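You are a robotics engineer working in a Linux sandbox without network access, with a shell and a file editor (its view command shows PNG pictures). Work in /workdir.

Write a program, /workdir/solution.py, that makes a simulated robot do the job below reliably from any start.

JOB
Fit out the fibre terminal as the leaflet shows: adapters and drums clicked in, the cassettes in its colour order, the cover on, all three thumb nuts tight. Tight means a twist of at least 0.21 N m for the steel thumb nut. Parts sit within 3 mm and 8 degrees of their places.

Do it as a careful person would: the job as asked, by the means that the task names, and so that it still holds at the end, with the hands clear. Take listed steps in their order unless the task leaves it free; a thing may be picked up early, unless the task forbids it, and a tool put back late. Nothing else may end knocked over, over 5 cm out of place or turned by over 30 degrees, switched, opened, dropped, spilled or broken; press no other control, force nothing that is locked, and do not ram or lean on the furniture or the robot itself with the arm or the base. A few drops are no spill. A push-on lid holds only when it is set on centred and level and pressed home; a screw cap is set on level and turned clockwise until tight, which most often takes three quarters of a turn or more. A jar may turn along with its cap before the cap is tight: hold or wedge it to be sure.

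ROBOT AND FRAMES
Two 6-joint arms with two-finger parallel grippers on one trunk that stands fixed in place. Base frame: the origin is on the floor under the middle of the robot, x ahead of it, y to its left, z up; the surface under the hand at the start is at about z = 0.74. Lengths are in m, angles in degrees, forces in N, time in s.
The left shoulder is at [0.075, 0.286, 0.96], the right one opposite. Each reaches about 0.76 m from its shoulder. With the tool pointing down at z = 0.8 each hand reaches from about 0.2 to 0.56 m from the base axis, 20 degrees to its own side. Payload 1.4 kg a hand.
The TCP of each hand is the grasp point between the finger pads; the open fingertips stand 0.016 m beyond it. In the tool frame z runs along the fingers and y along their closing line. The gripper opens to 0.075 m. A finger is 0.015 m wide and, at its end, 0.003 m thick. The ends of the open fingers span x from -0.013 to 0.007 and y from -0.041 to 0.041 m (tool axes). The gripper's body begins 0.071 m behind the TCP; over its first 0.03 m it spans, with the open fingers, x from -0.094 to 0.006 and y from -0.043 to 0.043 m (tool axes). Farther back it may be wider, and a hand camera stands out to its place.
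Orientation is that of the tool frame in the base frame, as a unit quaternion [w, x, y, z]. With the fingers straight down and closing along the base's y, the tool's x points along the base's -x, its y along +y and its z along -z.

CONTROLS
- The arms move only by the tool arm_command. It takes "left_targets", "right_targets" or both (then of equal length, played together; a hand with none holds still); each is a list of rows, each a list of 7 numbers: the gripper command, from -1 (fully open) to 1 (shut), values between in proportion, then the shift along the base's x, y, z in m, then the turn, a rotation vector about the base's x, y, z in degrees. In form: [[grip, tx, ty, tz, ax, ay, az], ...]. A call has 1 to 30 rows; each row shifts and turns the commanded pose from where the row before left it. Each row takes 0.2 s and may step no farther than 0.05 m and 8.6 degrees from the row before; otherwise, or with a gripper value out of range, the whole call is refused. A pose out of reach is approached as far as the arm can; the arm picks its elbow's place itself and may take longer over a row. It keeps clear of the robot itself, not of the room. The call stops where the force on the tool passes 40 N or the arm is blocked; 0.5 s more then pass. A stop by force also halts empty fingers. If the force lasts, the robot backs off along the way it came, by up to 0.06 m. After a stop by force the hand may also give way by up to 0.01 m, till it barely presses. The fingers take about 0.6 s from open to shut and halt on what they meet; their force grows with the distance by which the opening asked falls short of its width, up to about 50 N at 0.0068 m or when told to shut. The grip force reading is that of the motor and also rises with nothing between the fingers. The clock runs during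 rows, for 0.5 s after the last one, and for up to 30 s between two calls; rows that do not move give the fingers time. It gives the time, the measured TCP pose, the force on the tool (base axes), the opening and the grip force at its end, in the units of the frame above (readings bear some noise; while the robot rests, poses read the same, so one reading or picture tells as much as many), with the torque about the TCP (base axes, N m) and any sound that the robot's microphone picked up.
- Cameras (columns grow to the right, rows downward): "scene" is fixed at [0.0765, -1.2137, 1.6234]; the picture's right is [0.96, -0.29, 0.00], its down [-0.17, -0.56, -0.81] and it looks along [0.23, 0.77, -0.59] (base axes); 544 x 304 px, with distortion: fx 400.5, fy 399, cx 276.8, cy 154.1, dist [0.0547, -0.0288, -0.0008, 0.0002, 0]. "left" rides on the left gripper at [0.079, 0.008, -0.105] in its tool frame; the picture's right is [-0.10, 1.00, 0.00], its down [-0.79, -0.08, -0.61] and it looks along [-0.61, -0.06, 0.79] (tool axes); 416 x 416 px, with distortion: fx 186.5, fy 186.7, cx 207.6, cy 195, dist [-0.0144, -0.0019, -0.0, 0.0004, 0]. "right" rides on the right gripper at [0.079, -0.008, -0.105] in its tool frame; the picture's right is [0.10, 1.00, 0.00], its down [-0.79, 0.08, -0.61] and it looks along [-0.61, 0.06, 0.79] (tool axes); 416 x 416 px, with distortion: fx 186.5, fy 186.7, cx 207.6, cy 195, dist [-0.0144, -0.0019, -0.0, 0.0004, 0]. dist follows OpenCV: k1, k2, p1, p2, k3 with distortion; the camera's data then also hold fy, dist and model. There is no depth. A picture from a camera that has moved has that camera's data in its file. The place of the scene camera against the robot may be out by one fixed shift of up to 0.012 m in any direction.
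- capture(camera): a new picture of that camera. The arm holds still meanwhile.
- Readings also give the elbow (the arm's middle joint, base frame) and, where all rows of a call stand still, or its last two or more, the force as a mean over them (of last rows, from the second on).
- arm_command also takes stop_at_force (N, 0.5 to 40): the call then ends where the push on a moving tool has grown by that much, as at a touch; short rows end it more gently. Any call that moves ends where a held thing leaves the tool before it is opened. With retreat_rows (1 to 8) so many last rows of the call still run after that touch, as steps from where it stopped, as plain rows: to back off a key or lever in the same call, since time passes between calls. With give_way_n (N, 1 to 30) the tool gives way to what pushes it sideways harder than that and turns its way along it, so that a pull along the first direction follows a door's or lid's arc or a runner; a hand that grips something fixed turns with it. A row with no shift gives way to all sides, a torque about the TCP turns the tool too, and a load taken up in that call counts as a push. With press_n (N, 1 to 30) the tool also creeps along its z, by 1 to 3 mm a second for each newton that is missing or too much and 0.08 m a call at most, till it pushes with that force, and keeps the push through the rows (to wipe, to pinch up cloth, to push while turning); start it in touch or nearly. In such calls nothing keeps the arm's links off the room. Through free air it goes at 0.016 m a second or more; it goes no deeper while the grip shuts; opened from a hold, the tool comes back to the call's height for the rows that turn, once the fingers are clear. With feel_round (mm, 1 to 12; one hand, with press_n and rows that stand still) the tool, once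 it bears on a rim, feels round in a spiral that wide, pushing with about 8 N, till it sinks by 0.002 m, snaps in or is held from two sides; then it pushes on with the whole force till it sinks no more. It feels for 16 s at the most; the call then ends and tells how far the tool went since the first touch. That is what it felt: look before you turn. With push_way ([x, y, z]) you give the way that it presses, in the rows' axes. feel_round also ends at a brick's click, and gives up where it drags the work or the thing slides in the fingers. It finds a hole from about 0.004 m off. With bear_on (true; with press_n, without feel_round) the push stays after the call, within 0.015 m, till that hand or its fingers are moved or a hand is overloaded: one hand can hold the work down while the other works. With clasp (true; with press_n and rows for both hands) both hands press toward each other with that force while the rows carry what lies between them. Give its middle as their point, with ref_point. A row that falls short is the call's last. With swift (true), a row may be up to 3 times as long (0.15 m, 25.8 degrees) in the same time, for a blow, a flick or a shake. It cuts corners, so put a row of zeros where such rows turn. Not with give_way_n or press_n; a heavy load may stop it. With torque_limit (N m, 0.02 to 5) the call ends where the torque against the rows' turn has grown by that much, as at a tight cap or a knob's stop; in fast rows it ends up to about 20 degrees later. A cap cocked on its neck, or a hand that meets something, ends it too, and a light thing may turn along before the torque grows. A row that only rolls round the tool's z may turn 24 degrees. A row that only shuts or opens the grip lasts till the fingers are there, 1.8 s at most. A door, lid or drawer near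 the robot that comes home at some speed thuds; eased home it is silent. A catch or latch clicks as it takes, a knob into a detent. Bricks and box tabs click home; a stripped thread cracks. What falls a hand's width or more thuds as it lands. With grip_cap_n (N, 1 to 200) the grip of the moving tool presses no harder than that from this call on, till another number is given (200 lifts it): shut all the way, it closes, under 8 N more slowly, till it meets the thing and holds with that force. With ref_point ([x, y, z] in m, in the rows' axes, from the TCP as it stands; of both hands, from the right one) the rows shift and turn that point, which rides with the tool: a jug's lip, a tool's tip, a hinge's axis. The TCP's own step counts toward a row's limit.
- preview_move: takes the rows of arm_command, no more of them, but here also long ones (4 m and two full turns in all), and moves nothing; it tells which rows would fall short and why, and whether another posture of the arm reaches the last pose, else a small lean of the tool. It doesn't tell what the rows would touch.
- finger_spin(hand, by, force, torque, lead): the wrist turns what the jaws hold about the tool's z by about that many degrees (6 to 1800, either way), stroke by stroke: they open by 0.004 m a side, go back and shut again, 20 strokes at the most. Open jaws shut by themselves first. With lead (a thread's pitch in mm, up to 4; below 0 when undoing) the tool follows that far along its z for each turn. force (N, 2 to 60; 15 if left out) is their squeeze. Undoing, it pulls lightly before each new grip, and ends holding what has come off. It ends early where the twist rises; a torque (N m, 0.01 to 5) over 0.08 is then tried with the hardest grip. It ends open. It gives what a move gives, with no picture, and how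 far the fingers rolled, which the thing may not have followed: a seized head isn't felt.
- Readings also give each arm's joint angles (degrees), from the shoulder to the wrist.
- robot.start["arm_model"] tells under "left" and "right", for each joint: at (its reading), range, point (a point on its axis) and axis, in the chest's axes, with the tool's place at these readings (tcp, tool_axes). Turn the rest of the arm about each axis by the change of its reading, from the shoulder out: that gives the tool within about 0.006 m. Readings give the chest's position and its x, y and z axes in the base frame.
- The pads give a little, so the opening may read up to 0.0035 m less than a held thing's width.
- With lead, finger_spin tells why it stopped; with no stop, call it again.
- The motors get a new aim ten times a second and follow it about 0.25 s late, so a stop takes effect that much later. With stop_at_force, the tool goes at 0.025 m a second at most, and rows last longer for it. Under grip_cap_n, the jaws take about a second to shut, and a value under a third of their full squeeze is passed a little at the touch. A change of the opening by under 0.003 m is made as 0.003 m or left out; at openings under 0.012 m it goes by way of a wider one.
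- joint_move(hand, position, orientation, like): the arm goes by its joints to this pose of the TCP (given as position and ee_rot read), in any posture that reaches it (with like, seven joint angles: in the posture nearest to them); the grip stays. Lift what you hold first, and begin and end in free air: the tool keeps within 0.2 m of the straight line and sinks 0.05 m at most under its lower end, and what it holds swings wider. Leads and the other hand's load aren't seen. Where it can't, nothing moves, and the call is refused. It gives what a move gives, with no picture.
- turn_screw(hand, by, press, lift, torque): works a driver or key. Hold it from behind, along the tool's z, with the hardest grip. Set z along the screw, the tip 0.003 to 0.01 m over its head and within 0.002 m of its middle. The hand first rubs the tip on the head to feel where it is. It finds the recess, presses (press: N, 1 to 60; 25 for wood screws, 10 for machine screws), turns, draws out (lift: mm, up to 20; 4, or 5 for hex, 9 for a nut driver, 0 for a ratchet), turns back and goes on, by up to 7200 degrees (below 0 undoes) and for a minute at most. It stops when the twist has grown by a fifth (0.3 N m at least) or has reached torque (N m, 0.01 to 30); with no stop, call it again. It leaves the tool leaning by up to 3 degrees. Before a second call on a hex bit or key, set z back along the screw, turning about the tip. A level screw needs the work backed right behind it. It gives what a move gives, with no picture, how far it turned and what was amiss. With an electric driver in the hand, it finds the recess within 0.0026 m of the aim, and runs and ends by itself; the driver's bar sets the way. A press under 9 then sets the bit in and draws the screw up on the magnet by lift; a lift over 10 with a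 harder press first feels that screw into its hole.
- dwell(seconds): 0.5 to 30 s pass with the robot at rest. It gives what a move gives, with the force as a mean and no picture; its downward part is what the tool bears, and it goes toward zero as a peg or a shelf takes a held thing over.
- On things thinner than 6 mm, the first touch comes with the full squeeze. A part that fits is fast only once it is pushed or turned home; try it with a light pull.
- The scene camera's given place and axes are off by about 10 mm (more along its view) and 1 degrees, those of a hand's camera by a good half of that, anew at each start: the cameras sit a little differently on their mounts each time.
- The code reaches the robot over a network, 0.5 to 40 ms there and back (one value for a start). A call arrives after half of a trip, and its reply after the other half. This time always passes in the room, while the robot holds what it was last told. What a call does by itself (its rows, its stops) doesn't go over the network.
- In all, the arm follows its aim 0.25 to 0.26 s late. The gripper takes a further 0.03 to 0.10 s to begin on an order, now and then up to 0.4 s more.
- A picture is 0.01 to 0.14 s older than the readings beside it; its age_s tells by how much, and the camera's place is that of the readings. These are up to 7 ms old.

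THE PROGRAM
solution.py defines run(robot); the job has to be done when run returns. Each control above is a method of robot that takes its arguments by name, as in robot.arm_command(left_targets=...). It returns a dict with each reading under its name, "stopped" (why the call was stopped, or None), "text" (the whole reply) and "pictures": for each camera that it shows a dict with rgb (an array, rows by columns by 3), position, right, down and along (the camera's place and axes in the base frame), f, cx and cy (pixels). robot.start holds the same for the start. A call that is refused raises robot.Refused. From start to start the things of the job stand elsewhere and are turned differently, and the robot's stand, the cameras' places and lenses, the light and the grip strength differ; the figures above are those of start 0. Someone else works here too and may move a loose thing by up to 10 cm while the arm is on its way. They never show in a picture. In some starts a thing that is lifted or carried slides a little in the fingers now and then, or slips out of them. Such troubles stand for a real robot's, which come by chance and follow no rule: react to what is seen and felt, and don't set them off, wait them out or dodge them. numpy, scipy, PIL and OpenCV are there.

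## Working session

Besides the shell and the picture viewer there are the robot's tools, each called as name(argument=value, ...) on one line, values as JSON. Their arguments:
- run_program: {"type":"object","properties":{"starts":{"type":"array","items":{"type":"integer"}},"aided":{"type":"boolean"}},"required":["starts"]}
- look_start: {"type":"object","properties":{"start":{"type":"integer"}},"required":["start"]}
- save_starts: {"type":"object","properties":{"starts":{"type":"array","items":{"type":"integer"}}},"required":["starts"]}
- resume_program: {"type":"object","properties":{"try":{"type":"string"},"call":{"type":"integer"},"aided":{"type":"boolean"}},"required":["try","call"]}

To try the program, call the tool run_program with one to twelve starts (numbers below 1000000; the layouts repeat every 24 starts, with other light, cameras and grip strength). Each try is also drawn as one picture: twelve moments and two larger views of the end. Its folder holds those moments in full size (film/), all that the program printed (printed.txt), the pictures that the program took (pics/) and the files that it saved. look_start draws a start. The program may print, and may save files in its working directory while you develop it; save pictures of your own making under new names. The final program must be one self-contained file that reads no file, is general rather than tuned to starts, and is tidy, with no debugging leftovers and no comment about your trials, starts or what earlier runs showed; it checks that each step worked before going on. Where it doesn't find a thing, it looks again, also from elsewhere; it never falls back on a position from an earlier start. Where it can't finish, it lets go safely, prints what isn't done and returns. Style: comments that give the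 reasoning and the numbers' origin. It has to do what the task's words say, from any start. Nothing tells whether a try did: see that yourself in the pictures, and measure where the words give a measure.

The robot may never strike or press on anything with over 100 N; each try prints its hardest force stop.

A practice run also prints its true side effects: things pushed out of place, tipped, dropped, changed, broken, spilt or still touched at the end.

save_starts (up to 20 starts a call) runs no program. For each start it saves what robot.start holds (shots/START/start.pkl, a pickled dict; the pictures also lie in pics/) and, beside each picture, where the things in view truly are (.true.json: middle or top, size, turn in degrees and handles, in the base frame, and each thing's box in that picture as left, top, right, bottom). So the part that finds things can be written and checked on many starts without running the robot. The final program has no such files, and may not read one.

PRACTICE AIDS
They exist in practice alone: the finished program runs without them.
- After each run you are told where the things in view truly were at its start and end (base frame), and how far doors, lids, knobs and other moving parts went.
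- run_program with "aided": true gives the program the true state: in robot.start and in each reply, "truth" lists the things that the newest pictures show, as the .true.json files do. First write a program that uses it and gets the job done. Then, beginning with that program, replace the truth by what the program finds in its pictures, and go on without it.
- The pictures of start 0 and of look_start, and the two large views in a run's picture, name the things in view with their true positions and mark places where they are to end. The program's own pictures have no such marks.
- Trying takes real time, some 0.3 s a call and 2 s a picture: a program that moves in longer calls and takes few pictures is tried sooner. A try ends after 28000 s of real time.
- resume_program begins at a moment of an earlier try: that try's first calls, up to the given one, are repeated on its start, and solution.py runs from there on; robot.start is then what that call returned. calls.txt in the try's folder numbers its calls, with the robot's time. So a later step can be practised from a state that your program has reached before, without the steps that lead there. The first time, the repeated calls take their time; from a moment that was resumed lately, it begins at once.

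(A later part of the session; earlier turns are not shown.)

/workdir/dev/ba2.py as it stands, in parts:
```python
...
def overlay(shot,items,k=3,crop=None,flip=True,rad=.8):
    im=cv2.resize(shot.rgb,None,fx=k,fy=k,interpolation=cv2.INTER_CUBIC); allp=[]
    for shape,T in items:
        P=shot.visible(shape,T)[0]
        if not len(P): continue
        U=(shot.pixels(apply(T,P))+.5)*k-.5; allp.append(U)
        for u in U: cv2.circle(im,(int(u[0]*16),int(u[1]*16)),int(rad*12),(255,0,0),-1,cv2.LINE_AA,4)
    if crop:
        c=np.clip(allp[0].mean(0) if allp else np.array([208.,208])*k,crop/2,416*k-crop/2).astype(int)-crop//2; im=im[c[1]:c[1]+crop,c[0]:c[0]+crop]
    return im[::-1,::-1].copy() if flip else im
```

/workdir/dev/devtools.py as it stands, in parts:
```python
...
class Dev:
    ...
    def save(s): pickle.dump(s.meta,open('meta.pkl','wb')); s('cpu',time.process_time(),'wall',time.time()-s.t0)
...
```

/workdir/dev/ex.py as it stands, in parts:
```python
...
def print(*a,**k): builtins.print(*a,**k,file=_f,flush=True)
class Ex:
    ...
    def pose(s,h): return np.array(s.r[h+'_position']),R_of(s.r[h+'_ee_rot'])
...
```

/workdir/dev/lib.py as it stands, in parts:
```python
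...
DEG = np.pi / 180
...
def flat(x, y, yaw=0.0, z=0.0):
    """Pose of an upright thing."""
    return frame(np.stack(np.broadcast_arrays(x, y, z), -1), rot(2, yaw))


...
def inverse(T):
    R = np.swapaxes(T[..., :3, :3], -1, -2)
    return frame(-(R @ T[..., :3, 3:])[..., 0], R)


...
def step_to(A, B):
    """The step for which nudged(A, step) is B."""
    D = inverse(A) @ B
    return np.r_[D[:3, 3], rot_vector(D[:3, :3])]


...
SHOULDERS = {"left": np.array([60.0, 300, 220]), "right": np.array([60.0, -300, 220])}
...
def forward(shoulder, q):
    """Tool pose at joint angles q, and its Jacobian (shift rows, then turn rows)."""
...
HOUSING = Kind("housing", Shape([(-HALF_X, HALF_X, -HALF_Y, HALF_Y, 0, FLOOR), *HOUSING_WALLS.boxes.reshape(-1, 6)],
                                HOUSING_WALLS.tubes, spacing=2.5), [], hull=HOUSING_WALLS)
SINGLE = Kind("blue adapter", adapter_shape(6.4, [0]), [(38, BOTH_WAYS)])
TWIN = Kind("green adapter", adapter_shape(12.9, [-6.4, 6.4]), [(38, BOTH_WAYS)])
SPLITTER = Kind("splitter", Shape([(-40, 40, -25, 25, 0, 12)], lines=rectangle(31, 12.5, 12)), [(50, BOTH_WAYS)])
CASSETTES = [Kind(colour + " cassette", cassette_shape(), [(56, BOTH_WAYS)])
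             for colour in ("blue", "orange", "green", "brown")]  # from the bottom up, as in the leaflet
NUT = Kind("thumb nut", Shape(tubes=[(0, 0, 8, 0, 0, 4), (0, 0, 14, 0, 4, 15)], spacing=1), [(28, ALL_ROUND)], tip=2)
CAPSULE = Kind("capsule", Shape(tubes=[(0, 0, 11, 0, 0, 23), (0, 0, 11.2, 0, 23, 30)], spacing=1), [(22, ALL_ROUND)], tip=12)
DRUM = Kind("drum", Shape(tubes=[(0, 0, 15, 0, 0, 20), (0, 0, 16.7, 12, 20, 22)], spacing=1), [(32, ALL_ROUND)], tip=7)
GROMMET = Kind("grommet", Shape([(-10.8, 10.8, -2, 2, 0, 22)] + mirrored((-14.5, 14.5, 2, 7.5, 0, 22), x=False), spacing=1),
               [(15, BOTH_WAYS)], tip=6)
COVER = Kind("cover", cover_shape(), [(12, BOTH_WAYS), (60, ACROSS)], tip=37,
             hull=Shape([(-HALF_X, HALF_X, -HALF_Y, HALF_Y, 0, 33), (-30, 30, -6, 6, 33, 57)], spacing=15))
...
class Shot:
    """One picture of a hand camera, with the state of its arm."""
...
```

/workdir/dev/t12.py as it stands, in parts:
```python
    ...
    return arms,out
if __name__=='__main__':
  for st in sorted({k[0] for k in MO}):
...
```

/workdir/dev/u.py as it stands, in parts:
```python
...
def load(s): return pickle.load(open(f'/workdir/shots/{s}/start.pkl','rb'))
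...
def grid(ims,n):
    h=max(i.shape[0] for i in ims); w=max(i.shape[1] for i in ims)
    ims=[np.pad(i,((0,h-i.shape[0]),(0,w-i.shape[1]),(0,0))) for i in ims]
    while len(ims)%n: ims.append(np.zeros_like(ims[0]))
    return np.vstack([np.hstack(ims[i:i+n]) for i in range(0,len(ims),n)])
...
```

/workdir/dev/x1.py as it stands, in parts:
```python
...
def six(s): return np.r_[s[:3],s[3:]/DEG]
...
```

```bash
cd /workdir && grep -v "peck" runs/010_start8/log.txt | tail -n +48 | cut -c1-200; grep -v "peck\|fit_arms\|high\|low" runs/010_start20/log.txt | cut -c1-200 | head -60; grep fit_arms runs/010_start20/log.txt | tail -1
```

```text
[143s p45] seen green adapter [-4.1 -8.3 -1.7 -0.   0.   0.1] 0.97
[146s p46] down [ 1.5  0.6 -1.9  0.2 -0.4  0.1]
[148s p46] shut 37.2 [ 1.1  0.2 -2.5  0.1 -0.3  0.2]
[148s p47] grip 37.2 [ 1.   0.3 -2.9 -0.1  2.7 -0.2] 0.92
[151s p48] high pic [ 3.   2.9 38.1  0.4 -0.3  0.1] 0.9 0.9 slip [ 1.3 -0.  -1.2 -0.1 -0.9 -0. ] H [ 0.6  0.1 -1.6 -0.  -0.7 -0.1]
[154s p49] low pic [-1.2 -0.8 11.8  0.1  1.3 -0. ] 0.9 0.88 slip [-1.6  0.1  1.5 -0.   1.2 -0.2] H [-0.6  0.2  0.3 -0.  -0.2  0.1]
[165s p53] push 3 [-0.7 -1.   2.  -0.2 -0.1  0. ] [ 0.6 -0.3  3.3] []
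[166s p53] push 8 [-0.6 -1.4  0.4 -0.3 -0.  -0. ] [-3.5  2.5  9.5] []
[167s p53] push 14 [-1.  -1.3 -0.7 -0.3 -0.2  0.1] [ 2.6 -1.6 14. ] []
[168s p53] push 20 [-1.2 -2.1 -3.1 -0.6  0.1  0.1] [-1.  -0.2 21. ] ['heard: snap']
[168s p53] push 26 [-1.3 -3.5 -4.9 -0.9  0.2 -0.1] [ 0.3  0.2 23.6] []
[169s p53] push 32 [ -3.   -6.3 -10.1  -1.5   0.5  -0.1] [ 0.4 -0.2 28.2] []
[169s p54] pushed pic [ 2.4 -6.  -9.9 -2.7  0.5 -0. ] 0.81 0.39 slip [ 2.   0.1 -1.7 -0.  -0.   0.2] H [-3.5 -0.1 -0.8  1.1  0.   0.1]
[172s p55] RESULT green adapter [ 0.6 -0.  -0.5  0.1  0.6  0.8] 0.91 0.88
[172s p55] ==== splitter left 35 2.78 0.0 0.0
[178s p56] seen splitter [ 0.3 12.2 -2.  -0.   0.1 -1.1] 0.6
[180s p57] down [-3.4  6.  -2.1  0.7  0.6 -0. ]
[182s p57] shut 49.2 [-2.9  4.7 -2.   0.5  0.4 -0.2]
[183s p58] grip 49.2 [ 3.4  0.2 -3.3  0.4  0.1 -0.4] 0.67
[189s p59] high pic [-11.7  -5.5  20.   -2.9   3.6   1.2] 0.68 0.49 slip [-1.3  0.1  0.7 -0.1 -0.3 -0.2] H [ 9.4  2.2  0.2  1.3 -2.8 -0.9]
[192s p60] low pic [ 0.2 -5.3  8.3 -1.3  1.7 -0.4] 0.6 0.83 slip [ 0.4  0.1 -1.4  0.   1.3 -0.1] H [-1.   3.5 -1.5  0.2 -0.4  0.3]
[215s p68] push 3 [-1.9  0.6  6.5 -0.6  0.8  0.4] [ 4.8 -2.1  5.7] []
[216s p68] push 8 [-1.3 -0.3  4.7 -0.4  1.   0.3] [ 6.9 -2.   8.5] []
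[216s p68] push 14 [-3.  -0.2  2.3 -0.5  1.1  0.4] [ 3.5 -1.4 13.6] []
[216s p69] pushed pic [-2.8  0.1  6.3 -0.2  0.8  0.6] 0.68 0.77 slip [-0.6  0.   0.2  0.   0.2  0. ] H [-1.1 -0.1 -3.1 -0.3  0.5 -0.2]
[220s p70] RESULT splitter [ 0.   0.3  1.  -1.7  3.9  0.3] 0.7 0.81
[220s p70] ==== blue cassette left 16 3.44 0.0 0.0
[227s p71] seen blue cassette [ 8.8 10.3 -1.6 -0.  -0.   0.1] 0.58
[230s p72] down [-1.9  3.8 -2.8  0.5  0.3 -0. ]
[232s p72] shut 55.2 [-2.5  4.1 -2.6  0.6  0.4 -0.1]
[232s p73] grip 55.2 [ 0.9  0.2 -2.5 -0.1 -1.4 -0.3] 0.71
[239s p74] high pic [-1.2 -1.2 60.4 -1.1  0.7  0.6] 0.75 0.86 slip [ 0.3  0.1 -0.   0.1 -0.4  0. ] H [-1.  -2.4  1.6 -0.  -0.6 -0.3]
[241s p75] low pic [ 0.2  0.3 56.7  0.2 -0.2  0.2] 0.74 0.86 slip [ 0.   0.   0.1  0.  -0.1 -0. ] H [ 0.2  1.  -4.1 -0.1  0.1  0. ]
[252s p79] push 3 [-0.9 -1.8 -0.3 -0.6 -0.2 -0. ] [-3.5  1.3  1.9] []
[253s p79] push 8 [-1.1 -2.3 -1.2 -0.9  0.  -0.2] [-6.8  3.4  5. ] []
[254s p79] push 14 [ 0.8 -3.1 -2.8 -0.9  0.1 -0.4] [ 2.6 -1.3 11.6] []
[254s p80] pushed pic [ 0.1 -0.4  0.5 -1.1 -1.4 -0.4] 0.73 0.77 slip [-0.1 -0.   0.2 -0.  -1.2 -0.1] H [ 0.6 -2.8 -3.5  0.1  0.3 -0. ]
[256s p81] RESULT blue cassette [-0.1  0.2  0.8  0.3 -1.4  0.1] 0.84 0.84
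[256s p81] ==== orange cassette left 8 1.83 0.0 0.0
[260s p82] seen orange cassette [ 1.  -6.8 -1.7  0.  -0.   0.6] 0.35
[263s p83] down [-3.5 -3.  -2.9 -0.9  0.5 -0.1]
[265s p83] shut 55.2 [-3.6 -3.  -3.3 -0.9  0.6 -0.1]
[266s p84] grip 55.2 [-3.8 -0.  -2.6  0.   2.7 -0.3] 0.43
[269s p85] high pic [ 5.1 -1.5 54.8  0.8 -0.7 -1.1] 0.62 0.49 slip [-4.1  0.4 -2.6  0.1 -0.6 -0.8] H [-9.1 -2.7 -0.8 -1.6  0.5  0.4]
[272s p86] low pic [-2.4 -3.5 40.  -0.2 -1.6 -0.4] 0.68 0.86 slip [-2.7  0.   0.1  0.1 -1.7 -0.2] H [-2.6 -3.5 -6.2 -1.   0.1  0.1]
[279s p88] TROUBLE the left arm stopped in row 1 (left hand): the force on the tool passed its limit at 40 N (the readings are from after the stop); the commanded pose is now the measured one
[280s p88] ==== capsule right 16 3.73 255.0 135.0
[288s p89] seen capsule [-3.3  9.9 -0.  -0.   0.  -0.3] 0.5
[290s p90] down [-0.2 -0.6 -0.2  0.5 -0.1  0.3]
[291s p90] shut 20.6 [ 0.1 -0.4  0.   0.2 -0.1  0.3]
[292s p91] grip 20.6 [-1.7 -0.1 -4.8  0.   3.7 -0. ] 0.79
[297s p92] high pic [ 1.7  4.7 30.5  0.1  1.8 -0.2] 0.88 0.48 slip [ 3.   0.1 -2.6 -0.1  0.6 -0. ] H [0.2 5.4 3.3 1.3 1.  0.3]
[300s p93] low pic [2.3 4.7 5.6 0.7 1.4 0.2] 0.87 0.75 slip [ 0.8  0.1 -0.6 -0.1  0.3 -0. ] H [3.5 2.6 5.9 1.1 0.2 0.2]
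[331s p104] push 3 [-3.8  0.9  4.3  0.2  0.9  0.6] [-3.4 -2.1  3.1] ['stops so far: 1, the hardest at 40 N']
[332s p104] push 8 [-4.6  1.4  3.2  0.5  1.1  0.6] [-4.3 -3.1  8.4] ['stops so far: 1, the hardest at 40 N']
[333s p104] push 14 [-5.2  1.7  1.8  0.6  1.1  0.6] [ 1.9  3.2 14.1] ['stops so far: 1, the hardest at 40 N']
[333s p105] pushed pic [-2.3  0.7  4.7  0.5  1.   0.6] 0.97 0.75 slip [ 0.9  0.  -0.8 -0.1  0.4 -0. ] H [ 0.7 -2.1 -3.8 -0.4 -0.3  0. ]
[336s p106] RESULT capsule [-0.6 -0.7  6.  -3.9  5.7 -0. ] 0.45 0.77
[336s p106] ==== grommet left 8 3.64 0.0 0.0
[345s p107] seen grommet [-0.7 -7.6 -0.3 -0.   0.  -0.1] 0.82
[347s p108] down [ 1.4 -0.3  1.5  0.2 -0.3 -0. ]
[348s p108] shut 14.0 [ 1.  -0.1  1.   0.2 -0.2  0. ]
[349s p109] grip 14.0 [ 3.3  0.1 -2.2 -0.1  2.1 -0. ] 0.8
[352s p110] high pic [ 1.4  1.6 48.5  0.5 -0.7  0.4] 0.86 0.76 slip [ 1.4  0.  -1.3 -0.  -1.1 -0. ] H [ 0.1  0.3 -1.3 -0.2 -0.4 -0.1]
[353s p111] low pic [-0.3  0.6 27.5 -0.2 -0.5 -0.1] 0.77 0.76 slip [-0.1  0.1  0.2 -0.  -0.3 -0.1] H [-0.4  0.1  0.4  0.2  0.1  0.1]
[378s p122] push 3 [ 0.2 -0.7 16.8 -0.8 -0.1  0.2] [-2.   0.3 11.5] ['stops so far: 1, the hardest at 40 N']
[379s p122] push 8 [ 1.4 -1.5 16.1 -0.7  0.   0.4] [ 0.2  0.  14.5] ['stops so far: 1, the hardest at 40 N']
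[380s p122] push 14 [ 1.5 -1.9 15.2 -0.7  0.   0.2] [-0.8 -0.7 20.9] ['stops so far: 1, the hardest at 40 N']
[381s p122] push 20 [ 1.2 -2.5 14.  -0.8  0.3  0.2] [-1.8 -0.3 23.9] ['stops so far: 1, the hardest at 40 N']
[381s p123] pushed pic [-1.  -1.2 20.1 -0.4  1.   0.3] 0.91 0.75 slip [-1.8  0.   1.7 -0.   0.4  0.1] H [ 0.7 -1.6 -4.9 -0.5 -0.3 -0.1]
[384s p124] RESULT grommet [ 0.  -0.1 -0.   2.4 -0.3 -0.1] 0.4 0.8
[384s p124] ==== grommet right 8 3.71 0.0 180.0
[389s p125] seen grommet [-13.6  -1.8  -0.3   0.   -0.    1. ] 0.8
[392s p126] down [-1.8  0.3  0.4  0.5 -0.1  0.5]
[393s p126] shut 14.4 [-2.   0.4 -0.   0.3 -0.1  0.6]
[394s p127] grip 14.2 [ 2.  -0.2 -3.3  0.  -0.5  0.2] 0.59
[398s p128] high pic [ 0.9 -1.3 49.  -0.2  1.8 -0.4] 0.87 0.75 slip [ 1.8  0.1 -3.1 -0.1  1.5  0. ] H [-2.3  0.1 -0.6 -0.3  0.4  0.5]
[400s p129] low pic [-1.1  1.2 25.3  0.3  0.8  0.5] 0.85 0.74 slip [-0.9 -0.   0.9 -0.   0.2  0. ] H [ 0.4  0.3  0.7 -0.   0.1 -0.2]
[412s p133] push 3 [-1.8  3.3 17.5  0.8  0.8  0.1] [ 2.4  2.7 10. ] ['stops so far: 1, the hardest at 40 N']
[412s p133] push 8 [-2.4  3.2 16.5  1.   0.8  0.1] [ 2.   1.9 16.2] ['stops so far: 1, the hardest at 40 N']
[413s p133] push 14 [-2.4  3.5 15.6  0.8  0.5  0.1] [-2.9 -3.5 17. ] ['stops so far: 1, the hardest at 40 N']
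[414s p133] push 20 [-2.1  4.6 14.5  0.8  0.7  0.3] [ 1.1  1.7 22.9] ['stops so far: 1, the hardest at 40 N']
[414s p134] pushed pic [-1.8  3.  18.5  0.4  0.5  0.2] 0.85 0.72 slip [ 0.2  0.  -0.2  0.  -0.1 -0. ] H [ 0.  -1.8 -4.9 -0.3 -0.1  0.1]
[417s p135] RESULT grommet [-0.   0.2 -0.4  0.3 -0.3 -0.3] 0.46 0.77
[417s p135] cpu 37.2 wall 949.12
[66s p15] truth [([0.493, -0.041, 0.777], -100.0)] [497.5 -33.2] -99.01
[66s p15] ==== blue adapter left 8 3.6 0.0 0.0
[77s p16] seen blue adapter [-9.7  0.4 -1.   0.   0.   0.1] 1.0
[79s p17] down [-0.7 -0.5 -1.8  0.1  0.1  0. ]
[81s p17] shut 37.0 [ 0.   0.5 -1.7  0.3 -0.  -0. ]
[82s p18] grip 37.0 [ 2.8  0.  -2.3 -0.1 -2.3  0.1] 0.93
[97s p24] push 3 [-0.8 -3.1  5.2 -0.8  0.5  0.3] [ 3.2 -2.9  4.1] []
[98s p24] push 8 [ 0.3 -4.3  4.2 -0.8  0.5  0.2] [-5.1  3.3  8. ] []
[98s p24] push 14 [-0.7 -4.4  3.9 -0.7  0.4  0.3] [ 1.7 -1.3 15.8] []
[99s p24] push 20 [-1.3 -5.   3.1 -0.9  0.5  0.2] [ 1.5 -0.7 20.7] []
[100s p24] push 26 [-2.5 -6.7  1.9 -1.3  0.7  0.2] [-0.5  0.2 25.8] []
[100s p24] push 32 [-3.5 -9.8 -3.2 -1.9  1.   0.2] [ 2.2 -0.7 31. ] []
[100s p25] pushed pic [ -0.9 -11.2  -3.   -2.4   1.9  -0.8] 0.86 0.39 slip [-0.   0.1  0.   0.   0.9 -0. ] H [-3.6  2.7  0.4  0.5  0.   0.9]
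[104s p26] RESULT blue adapter [-0.   0.   9.6  0.4  1.1 -0.2] 0.42 0.88
[104s p26] ==== green adapter right 8 3.72 180.0 180.0
[114s p27] seen green adapter [-6.7  0.9  0.1  0.   0.   0.3] 0.93
[116s p28] down [ 1.7 -0.5 -1.4 -0.2 -0.1 -0.1]
[118s p28] shut 37.1 [ 1.4 -1.2 -1.2 -0.3 -0.3 -0.1]
[119s p29] grip 37.1 [ 0.1  0.  -0.5  0.   3.   0.1] 0.91
[134s p35] push 3 [ 0.3  0.1  1.6 -0.1 -0.1  0.1] [-0.2 -0.4  1.9] []
[135s p35] push 8 [-0.6  0.3 -0.2  0.2  0.1  0. ] [-4.5 -3.7  7.2] []
[136s p35] push 14 [-0.5  1.4 -1.1  0.1  0.4  0.1] [-3.9 -2.8 11.4] []
[136s p35] push 20 [-0.7  1.8 -1.7  0.1  0.4  0.1] [ 0.9  0.1 18.2] []
[137s p35] push 26 [-1.2  2.6 -2.7  0.1  0.7  0.1] [-1.1 -1.4 23.6] []
[138s p35] push 32 [-4.5  3.9 -6.7  0.6  1.3  0. ] [ 1.2  1.9 28.2] []
[138s p36] pushed pic [-2.2  4.  -6.7 -0.4  0.8  0. ] 0.82 0.28 slip [ 0.3 -0.  -0.3  0.  -0.1  0.1] H [ 2.  -0.  -1.1 -1.  -0.4  0. ]
[141s p37] RESULT green adapter [ 0.4  0.1  0.4 -0.9  0.2  0.2] 0.86 0.87
[141s p37] ==== green adapter right 8 3.71 180.0 180.0
[144s p38] seen green adapter [-4.4  2.6 -0.2  0.   0.   0.8] 0.93
[146s p39] down [ 1.1 -0.6 -1.5  0.1 -0.2 -0. ]
[148s p39] shut 37.0 [ 0.8 -0.5 -2.  -0.1 -0.4 -0. ]
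[148s p40] grip 37.0 [-0.   0.  -0.2  0.   3.2 -0. ] 0.95
[164s p47] push 3 [-1.3  0.1  2.5  0.2 -0.2  0.1] [-2.6 -2.   3. ] []
[165s p47] push 8 [-2.2 -0.4  1.7  0.1 -0.1  0.1] [2.  1.9 8. ] []
[166s p47] push 14 [-1.7  1.1  0.8  0.5  0.3  0.2] [-0.3 -0.1 13.8] []
[166s p47] push 20 [-2.1  1.7 -0.6  0.4  0.2  0.2] [ 2.   2.1 18.5] ['heard: snap']
[167s p47] push 26 [-3.9  3.5 -3.3  0.7  0.7  0.2] [ 0.  -0.5 25.4] []
[168s p47] push 32 [-6.   5.6 -8.3  1.3  1.3  0.1] [-1.4 -1.5 28.9] []
[168s p48] pushed pic [ -4.9   6.  -11.7   1.7   0.9  -0.7] 0.8 0.26 slip [ 2.2  0.1 -2.  -0.   0.5 -0. ] H [-1.9  0.3  1.8  0.5 -0.8  0.8]
[171s p49] RESULT green adapter [ 0.3  0.1 -0.5  0.1  1.2 -0.1] 0.88 0.87
[171s p49] skip splitter
[171s p49] skip blue cassette
[171s p49] skip orange cassette
[171s p49] ==== capsule right 8 3.9 300.0 135.0
[174s p50] seen capsule [ 3.4 -0.1  0.1 -0.  -0.   0.5] 0.65
[176s p51] down [ 0.1  0.7  1.   0.1 -0.4  0.1]
[177s p51] shut 21.0 [ 0.   0.3  0.5  0.1 -0.3 -0.1]
[178s p52] grip 21.0 [ 4.3 -0.  -1.5 -0.1  0.9 -0. ] 0.74
[196s p58] push 3 [-34.5   9.6   3.3   0.3   5.2   0. ] [0.6 0.4 3.9] []
[196s p58] push 8 [-34.7  10.    2.7   0.3   5.4   0.1] [3.3 0.8 6.7] []
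[197s p58] push 14 [-35.6   9.6   1.4   0.4   5.7   0. ] [-0.1 -0.7 13.6] []
[197s p59] pushed pic [-32.3   7.8   1.7  -0.1   4.8  -0. ] 0.88 0.34 slip [ 0.1 -0.  -0.   0.  -0.2 -0. ] H [ 1.  -3.6 -0.9 -0.8 -0.1  0. ]
[200s p60] RESULT capsule [-0.   0.1 -2.1  1.5 -0.4 -0. ] 0.41 0.76
[200s p60] ==== grommet right 8 3.64 0.0 180.0
[204s p61] seen grommet [ 4.2 -2.8 -0.4 -0.   0.   1. ] 0.84
[207s p62] down [-0.2  0.6  1.  -0.3 -0.1 -0.1]
[208s p62] shut 14.1 [ 0.1  0.4  0.1 -0.4 -0.2 -0.1]
[209s p63] grip 14.1 [ 3.1  0.2 -3.1  0.1 -0.6 -0.1] 0.85
[224s p69] push 3 [-1.7  1.3 16.2  0.5  0.8  0.1] [-2.  -1.9  7.5] []
[225s p69] push 8 [-2.   1.5 15.3  0.5  0.8  0.1] [-5.1 -4.2 11.7] []
[66s p15] fit_arms 14 [497.5 -33.2] [-99.    0.4  -3.4   4.7  -5.    0.4   2.3  -0.5  -0.3   0.1   0.3   0.3  -0.3  -1.1  -0.4   2.6  -0.2  -0.5  -0.3] rms [2.  2.8 3.1 2.7 2.1 0.9]
```

View /workdir/runs/010_start8/film.png

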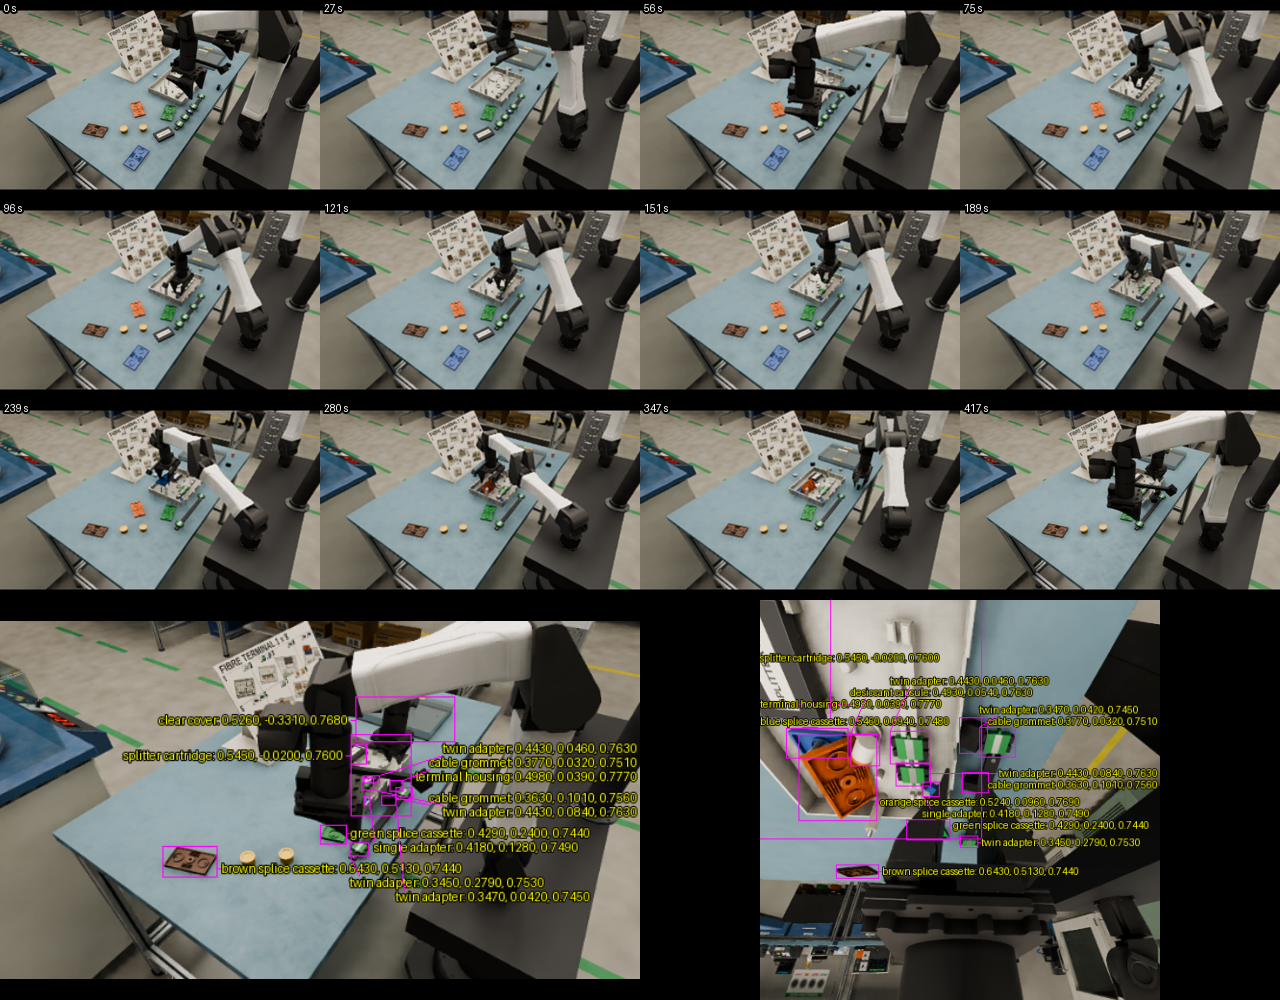

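```bash
cd /workdir/dev && cat > rv.py <<'E'
"""run viewer: python rv.py 010_start8 18 19 ... [k=3] [crop=420] [raw=1]"""
from lib import *; from u import *; from ba2 import overlay
import sys,glob
KINDS={k.name:k for k in [HOUSING,SINGLE,TWIN,SPLITTER,*CASSETTES,NUT,CAPSULE,DRUM,GROMMET,COVER]}
class FA:
    def __init__(s,m): s.name=m['arm']; s.shoulder=SHOULDERS[s.name]; s.q=m['q']; s.opening=m['opening']; s.mount=m['mount']; s.offsets=m['offsets']
    def true_pose(s,q): return forward(s.shoulder,q+s.offsets)[0]
_c={}
def meta(run):
    if run not in _c: _c[run]=(pickle.load(open(f'/workdir/runs/{run}/meta.pkl','rb')),sorted((f for f in glob.glob(f'/workdir/runs/{run}/pics/*t.png') if not os.path.basename(f).startswith('000_')),key=lambda f:int(os.path.basename(f).split('_')[0])))
    return _c[run]
def shot(run,i):
    M,F=meta(run); m=M[i]; assert len(M)==len(F),(len(M),len(F))
    s=Shot(dict(rgb=cv2.imread(F[i])[...,::-1],f=m['focal'][0],fy=m['focal'][1],cx=m['centre'][0],cy=m['centre'][1],dist=m['lens']),FA(m))
    s.fits=[(n,s.pose@T,sh,tag) for n,T,sh,tag in m['fits']]; s.run,s.i=run,i; return s
def view(s,k=3,crop=420,raw=0,only=None):
    fits=[f for f in s.fits if f[0] in KINDS and (only is None or only in f[0])]; fits.sort(key=lambda f:f[0]=='housing')
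    im=overlay(s,[(KINDS[n].shape,T) for n,T,*_ in fits],k,crop if crop<416*k else None,rad=0 if raw else .7)
    cv2.putText(im,f'{s.i} '+' '.join(f'{f[3]}:{f[2]:.2f}' for f in fits[:3]),(3,14),0,.45,(255,255,0),1,cv2.LINE_AA); return im
if __name__=='__main__':
    o=dict(a.split('=') for a in sys.argv if '=' in a); o={k:int(v) for k,v in o.items()}; n=o.pop('n',4); ims=[]
    for a in sys.argv[1:]:
        if '_' in a: run=a
        elif '=' not in a: ims.append(view(shot(run,int(a)),**o))
    save('a',grid(ims,n))
E
sed -i 's/for u in U: cv2.circle/for u in U*(rad>0)-9*(rad==0): cv2.circle/' ba2.py
python rv.py 010_start8 16 22 29 39 57 64 71 75 93 100 112 120 k=4 crop=440
```

```text
(no output)
```

View /workdir/v/a.png

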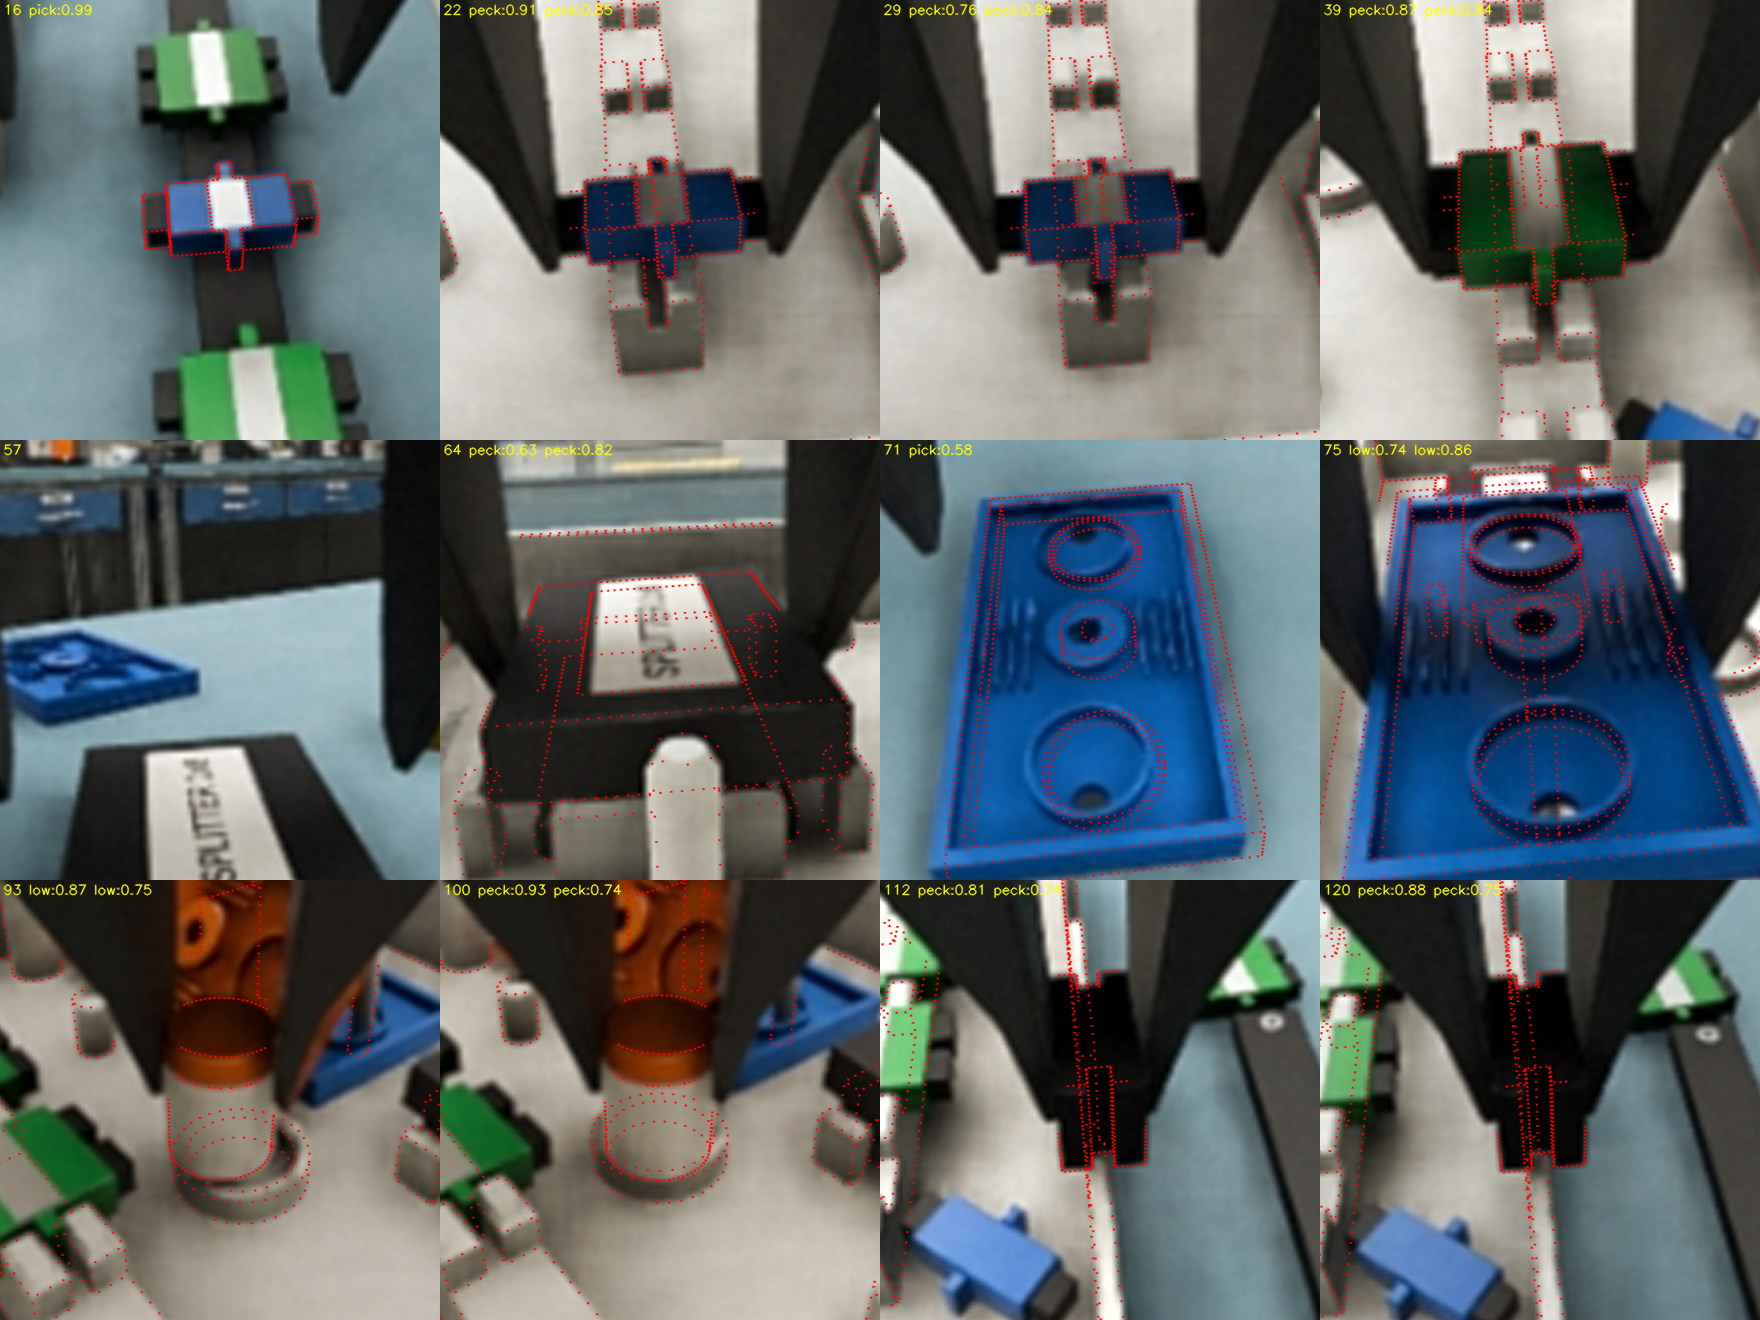

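```bash
cd /workdir/dev && export OMP_NUM_THREADS=1 OPENBLAS_NUM_THREADS=1 && cat > t15.py <<'E'
from rv import *
from x1 import six
for run in sys.argv[1:]:
    M,F=meta(run); fin={m['arm']:m for m in M}
    for i in range(16):
        s=shot(run,i); m=fin[s.arm.name]; C=forward(s.arm.shoulder,s.q+m['offsets'])[0]@m['mount']
        for n,T,sh,tag in s.fits[-1:]:
            print(i,s.arm.name,(s.q/DEG).round(),tag,round(sh,2),six(step_to(np.eye(4),flat(0,0,np.pi/2)@C@inverse(s.pose)@T)))
E
python t15.py 010_start8 010_start20; python rv.py 010_start8 0 1 2 3 4 5 6 7 k=1 crop=440
```

```text
0 left [-33.  45.  41.  77.  -0.  -1.] find 0.85 [-38.5 498.8  -1.1  -0.2  -0.   -0. ]
1 left [-39.  23. 104.  24. -17. -92.]  0.89 [-36.3 498.5   0.6  -0.1  -0.    0.2]
2 left [-32.  39.  70.  53.  -7. -89.]  0.86 [-37.8 497.6  -1.2  -0.5  -0.4   0.1]
3 left [-27.  -3. 133.   7.   4. -86.]  0.9 [-37.3 499.7   1.2  -0.1  -0.1   0.2]
4 left [-12.  29. 105.  15.  31. -48.]  0.87 [-38.5 497.9  -1.1   0.1  -0.2  -0. ]
5 left [-58.  15. 111.  25. -31.  40.]  0.89 [-36.  498.3   2.4  -0.2  -0.2   0.2]
6 left [-37.  61.  29.  78.   1.  54.] find 0.88 [-23.9 518.   19.1   3.   -2.9  -0.1]
7 left [-24.  21.  87.  50.  16.  95.] find 0.9 [-42.3 485.6 -12.9  -1.6   0.2  -0.1]
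8 right [39. 42. 49. 73.  0.  1.]  0.88 [-36.9 497.9   0.1  -0.2  -0.1   0.2]
9 right [41. 53. 30. 81. 10. 91.]  0.86 [-37.8 497.9  -0.7  -0.1  -0.    0.3]
10 right [ 32.   7. 122.   8.  -2.  85.]  0.88 [-37.4 498.9   0.4   0.2   0.2  -0. ]
11 right [ 19.  38.  91.  19. -27.  48.]  0.87 [-39.1 495.9  -1.4   0.1   0.3   0.3]
12 right [53. 30. 81. 43. 23. 10.]  0.87 [-36.1 500.1   1.9   0.2   0.1   0. ]
13 right [ 44.   5. 130.   3.   5. -87.]  0.86 [-35.8 499.3   1.3  -0.2   0.   -0. ]
14 right [ 35.  41.  52.  70.  -7. -93.]  0.84 [-36.7 498.5  -1.5  -0.3   0.4   0.3]
15 right [  21.   14.  114.   20.  -26. -100.]  0.85 [-37.8 498.6   0.1   0.1   0.3   0.3]
0 left [-28.  53.  28.  85.   9.  33.] find 0.86 [ 32.5 495.   -4.9  -1.8   0.2  -9.2]
1 left [ -57.    9.  120.   28.  -28. -102.] find 0.42 [ 22.8 483.  -21.6 -11.1   3.4 -72.5]
2 left [-42.  34.  68.  71.  -8. -94.] find 0.9 [ 35.1 501.3   4.1   0.3  -1.   -9.2]
3 left [-34.  68.  22.  87.  -1. -62.] find 0.91 [ 21.8 481.3 -19.1  -3.9   1.7  -9.2]
4 left [-22.  44.  79.  39.  21. -57.] find 0.42 [ 59.5 563.4  13.8   4.8  -0.5  -8.2]
5 left [-54.  36.  71.  61. -18.  38.]  0.9 [ 34.5 502.2   5.1   0.4  -1.   -9.4]
6 left [-44.   5. 125.  15.  -5.  78.]  0.76 [ 26.7 498.3   1.6  -0.3  -1.3  -9.3]
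7 left [-19.  11. 116.  27.  27.  94.]  0.83 [ 35.3 495.4  -0.8   0.4  -0.4  -9.3]
8 right [ 33.  43.  46.  83.   0. -28.]  0.79 [ 34.2 497.6  -0.6  -0.2  -0.   -8.9]
9 right [ 49.   4. 124.  26.  30.  97.]  0.78 [ 33.2 498.2   0.5   0.3   0.4  -9.4]
10 right [ 22.  14. 123.  12.  -3.  80.]  0.85 [ 31.6 497.6   0.1   0.1   0.3  -8.9]
11 right [ 15.  20.  91.  52. -16.  45.]  0.85 [ 34.5 496.2  -1.4  -0.3  -0.1  -8.9]
12 right [33. 59. 35. 80.  5.  0.]  0.79 [ 34.1 497.   -0.3  -0.    0.1  -8.8]
13 right [ 44.  32.  91.  40.  17. -51.]  0.75 [ 33.8 497.6   1.1  -0.1   0.3  -8.7]
14 right [  9.   4. 125.  24. -29. -76.]  0.78 [ 32.8 497.5  -0.9   0.1   0.4  -8.9]
15 right [ 35. -10. 143.   8.   3. -88.]  0.8 [ 33.4 498.3   0.8  -0.    0.1  -8.9]
```

View /workdir/v/a.png

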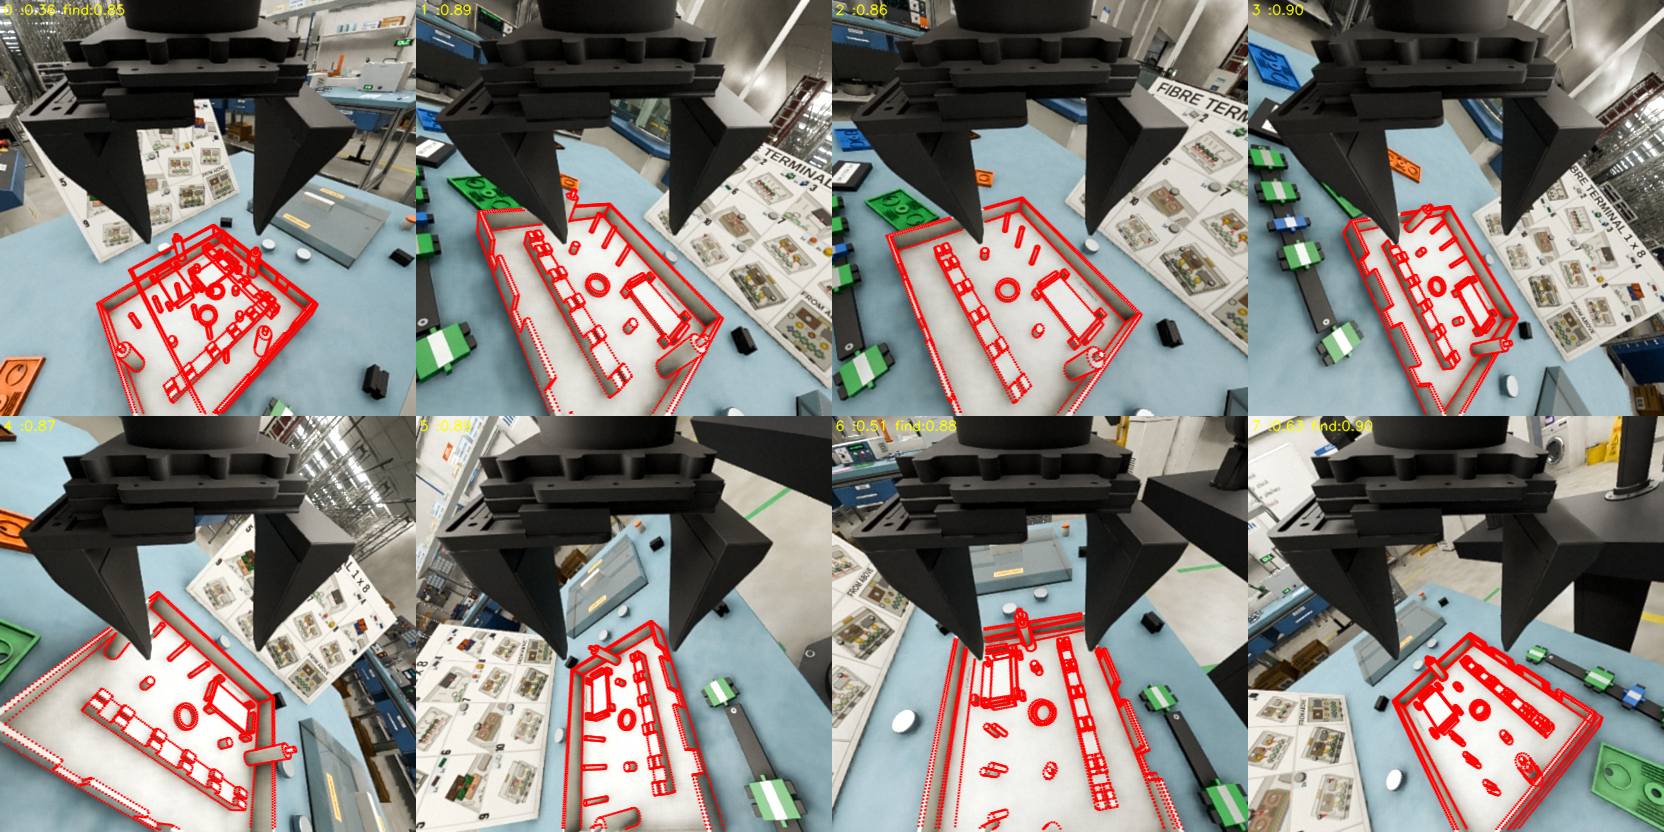

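```bash
cd /workdir/dev && export OMP_NUM_THREADS=1 OPENBLAS_NUM_THREADS=1 && cat > zoom.py <<'E'
"""python zoom.py run i:u,v,half ...  (flipped coords)"""
from rv import *
ims=[]; n=4; size=440; gam=1
for a in sys.argv[1:]:
    if '_' in a: run=a; continue
    if a.startswith('n='): n=int(a[2:]); continue
    if a.startswith('g='): gam=float(a[2:]); continue
    if a.startswith('s='): size=int(a[2:]); continue
    i,r=a.split(':'); u,v,h=map(int,r.split(',')); im=shot(run,int(i)).rgb[::-1,::-1]
    c=cv2.resize(np.ascontiguousarray(im[max(v-h,0):v+h,max(u-h,0):u+h]),(size,size),interpolation=cv2.INTER_LANCZOS4); c=((c/255.)**gam*255).astype('u1'); cv2.putText(c,i,(3,14),0,.5,(255,255,0)); ims.append(c)
save('a',grid(ims,n))
E
python zoom.py 010_start8 g=0.7 19:215,240,45 20:215,235,40 38:215,235,40 44:215,255,45 107:215,265,35 110:215,240,45 111:215,240,40 112:215,230,35 89:215,265,35 92:215,240,45 93:215,235,40 81:215,270,70
```

```text
(no output)
```

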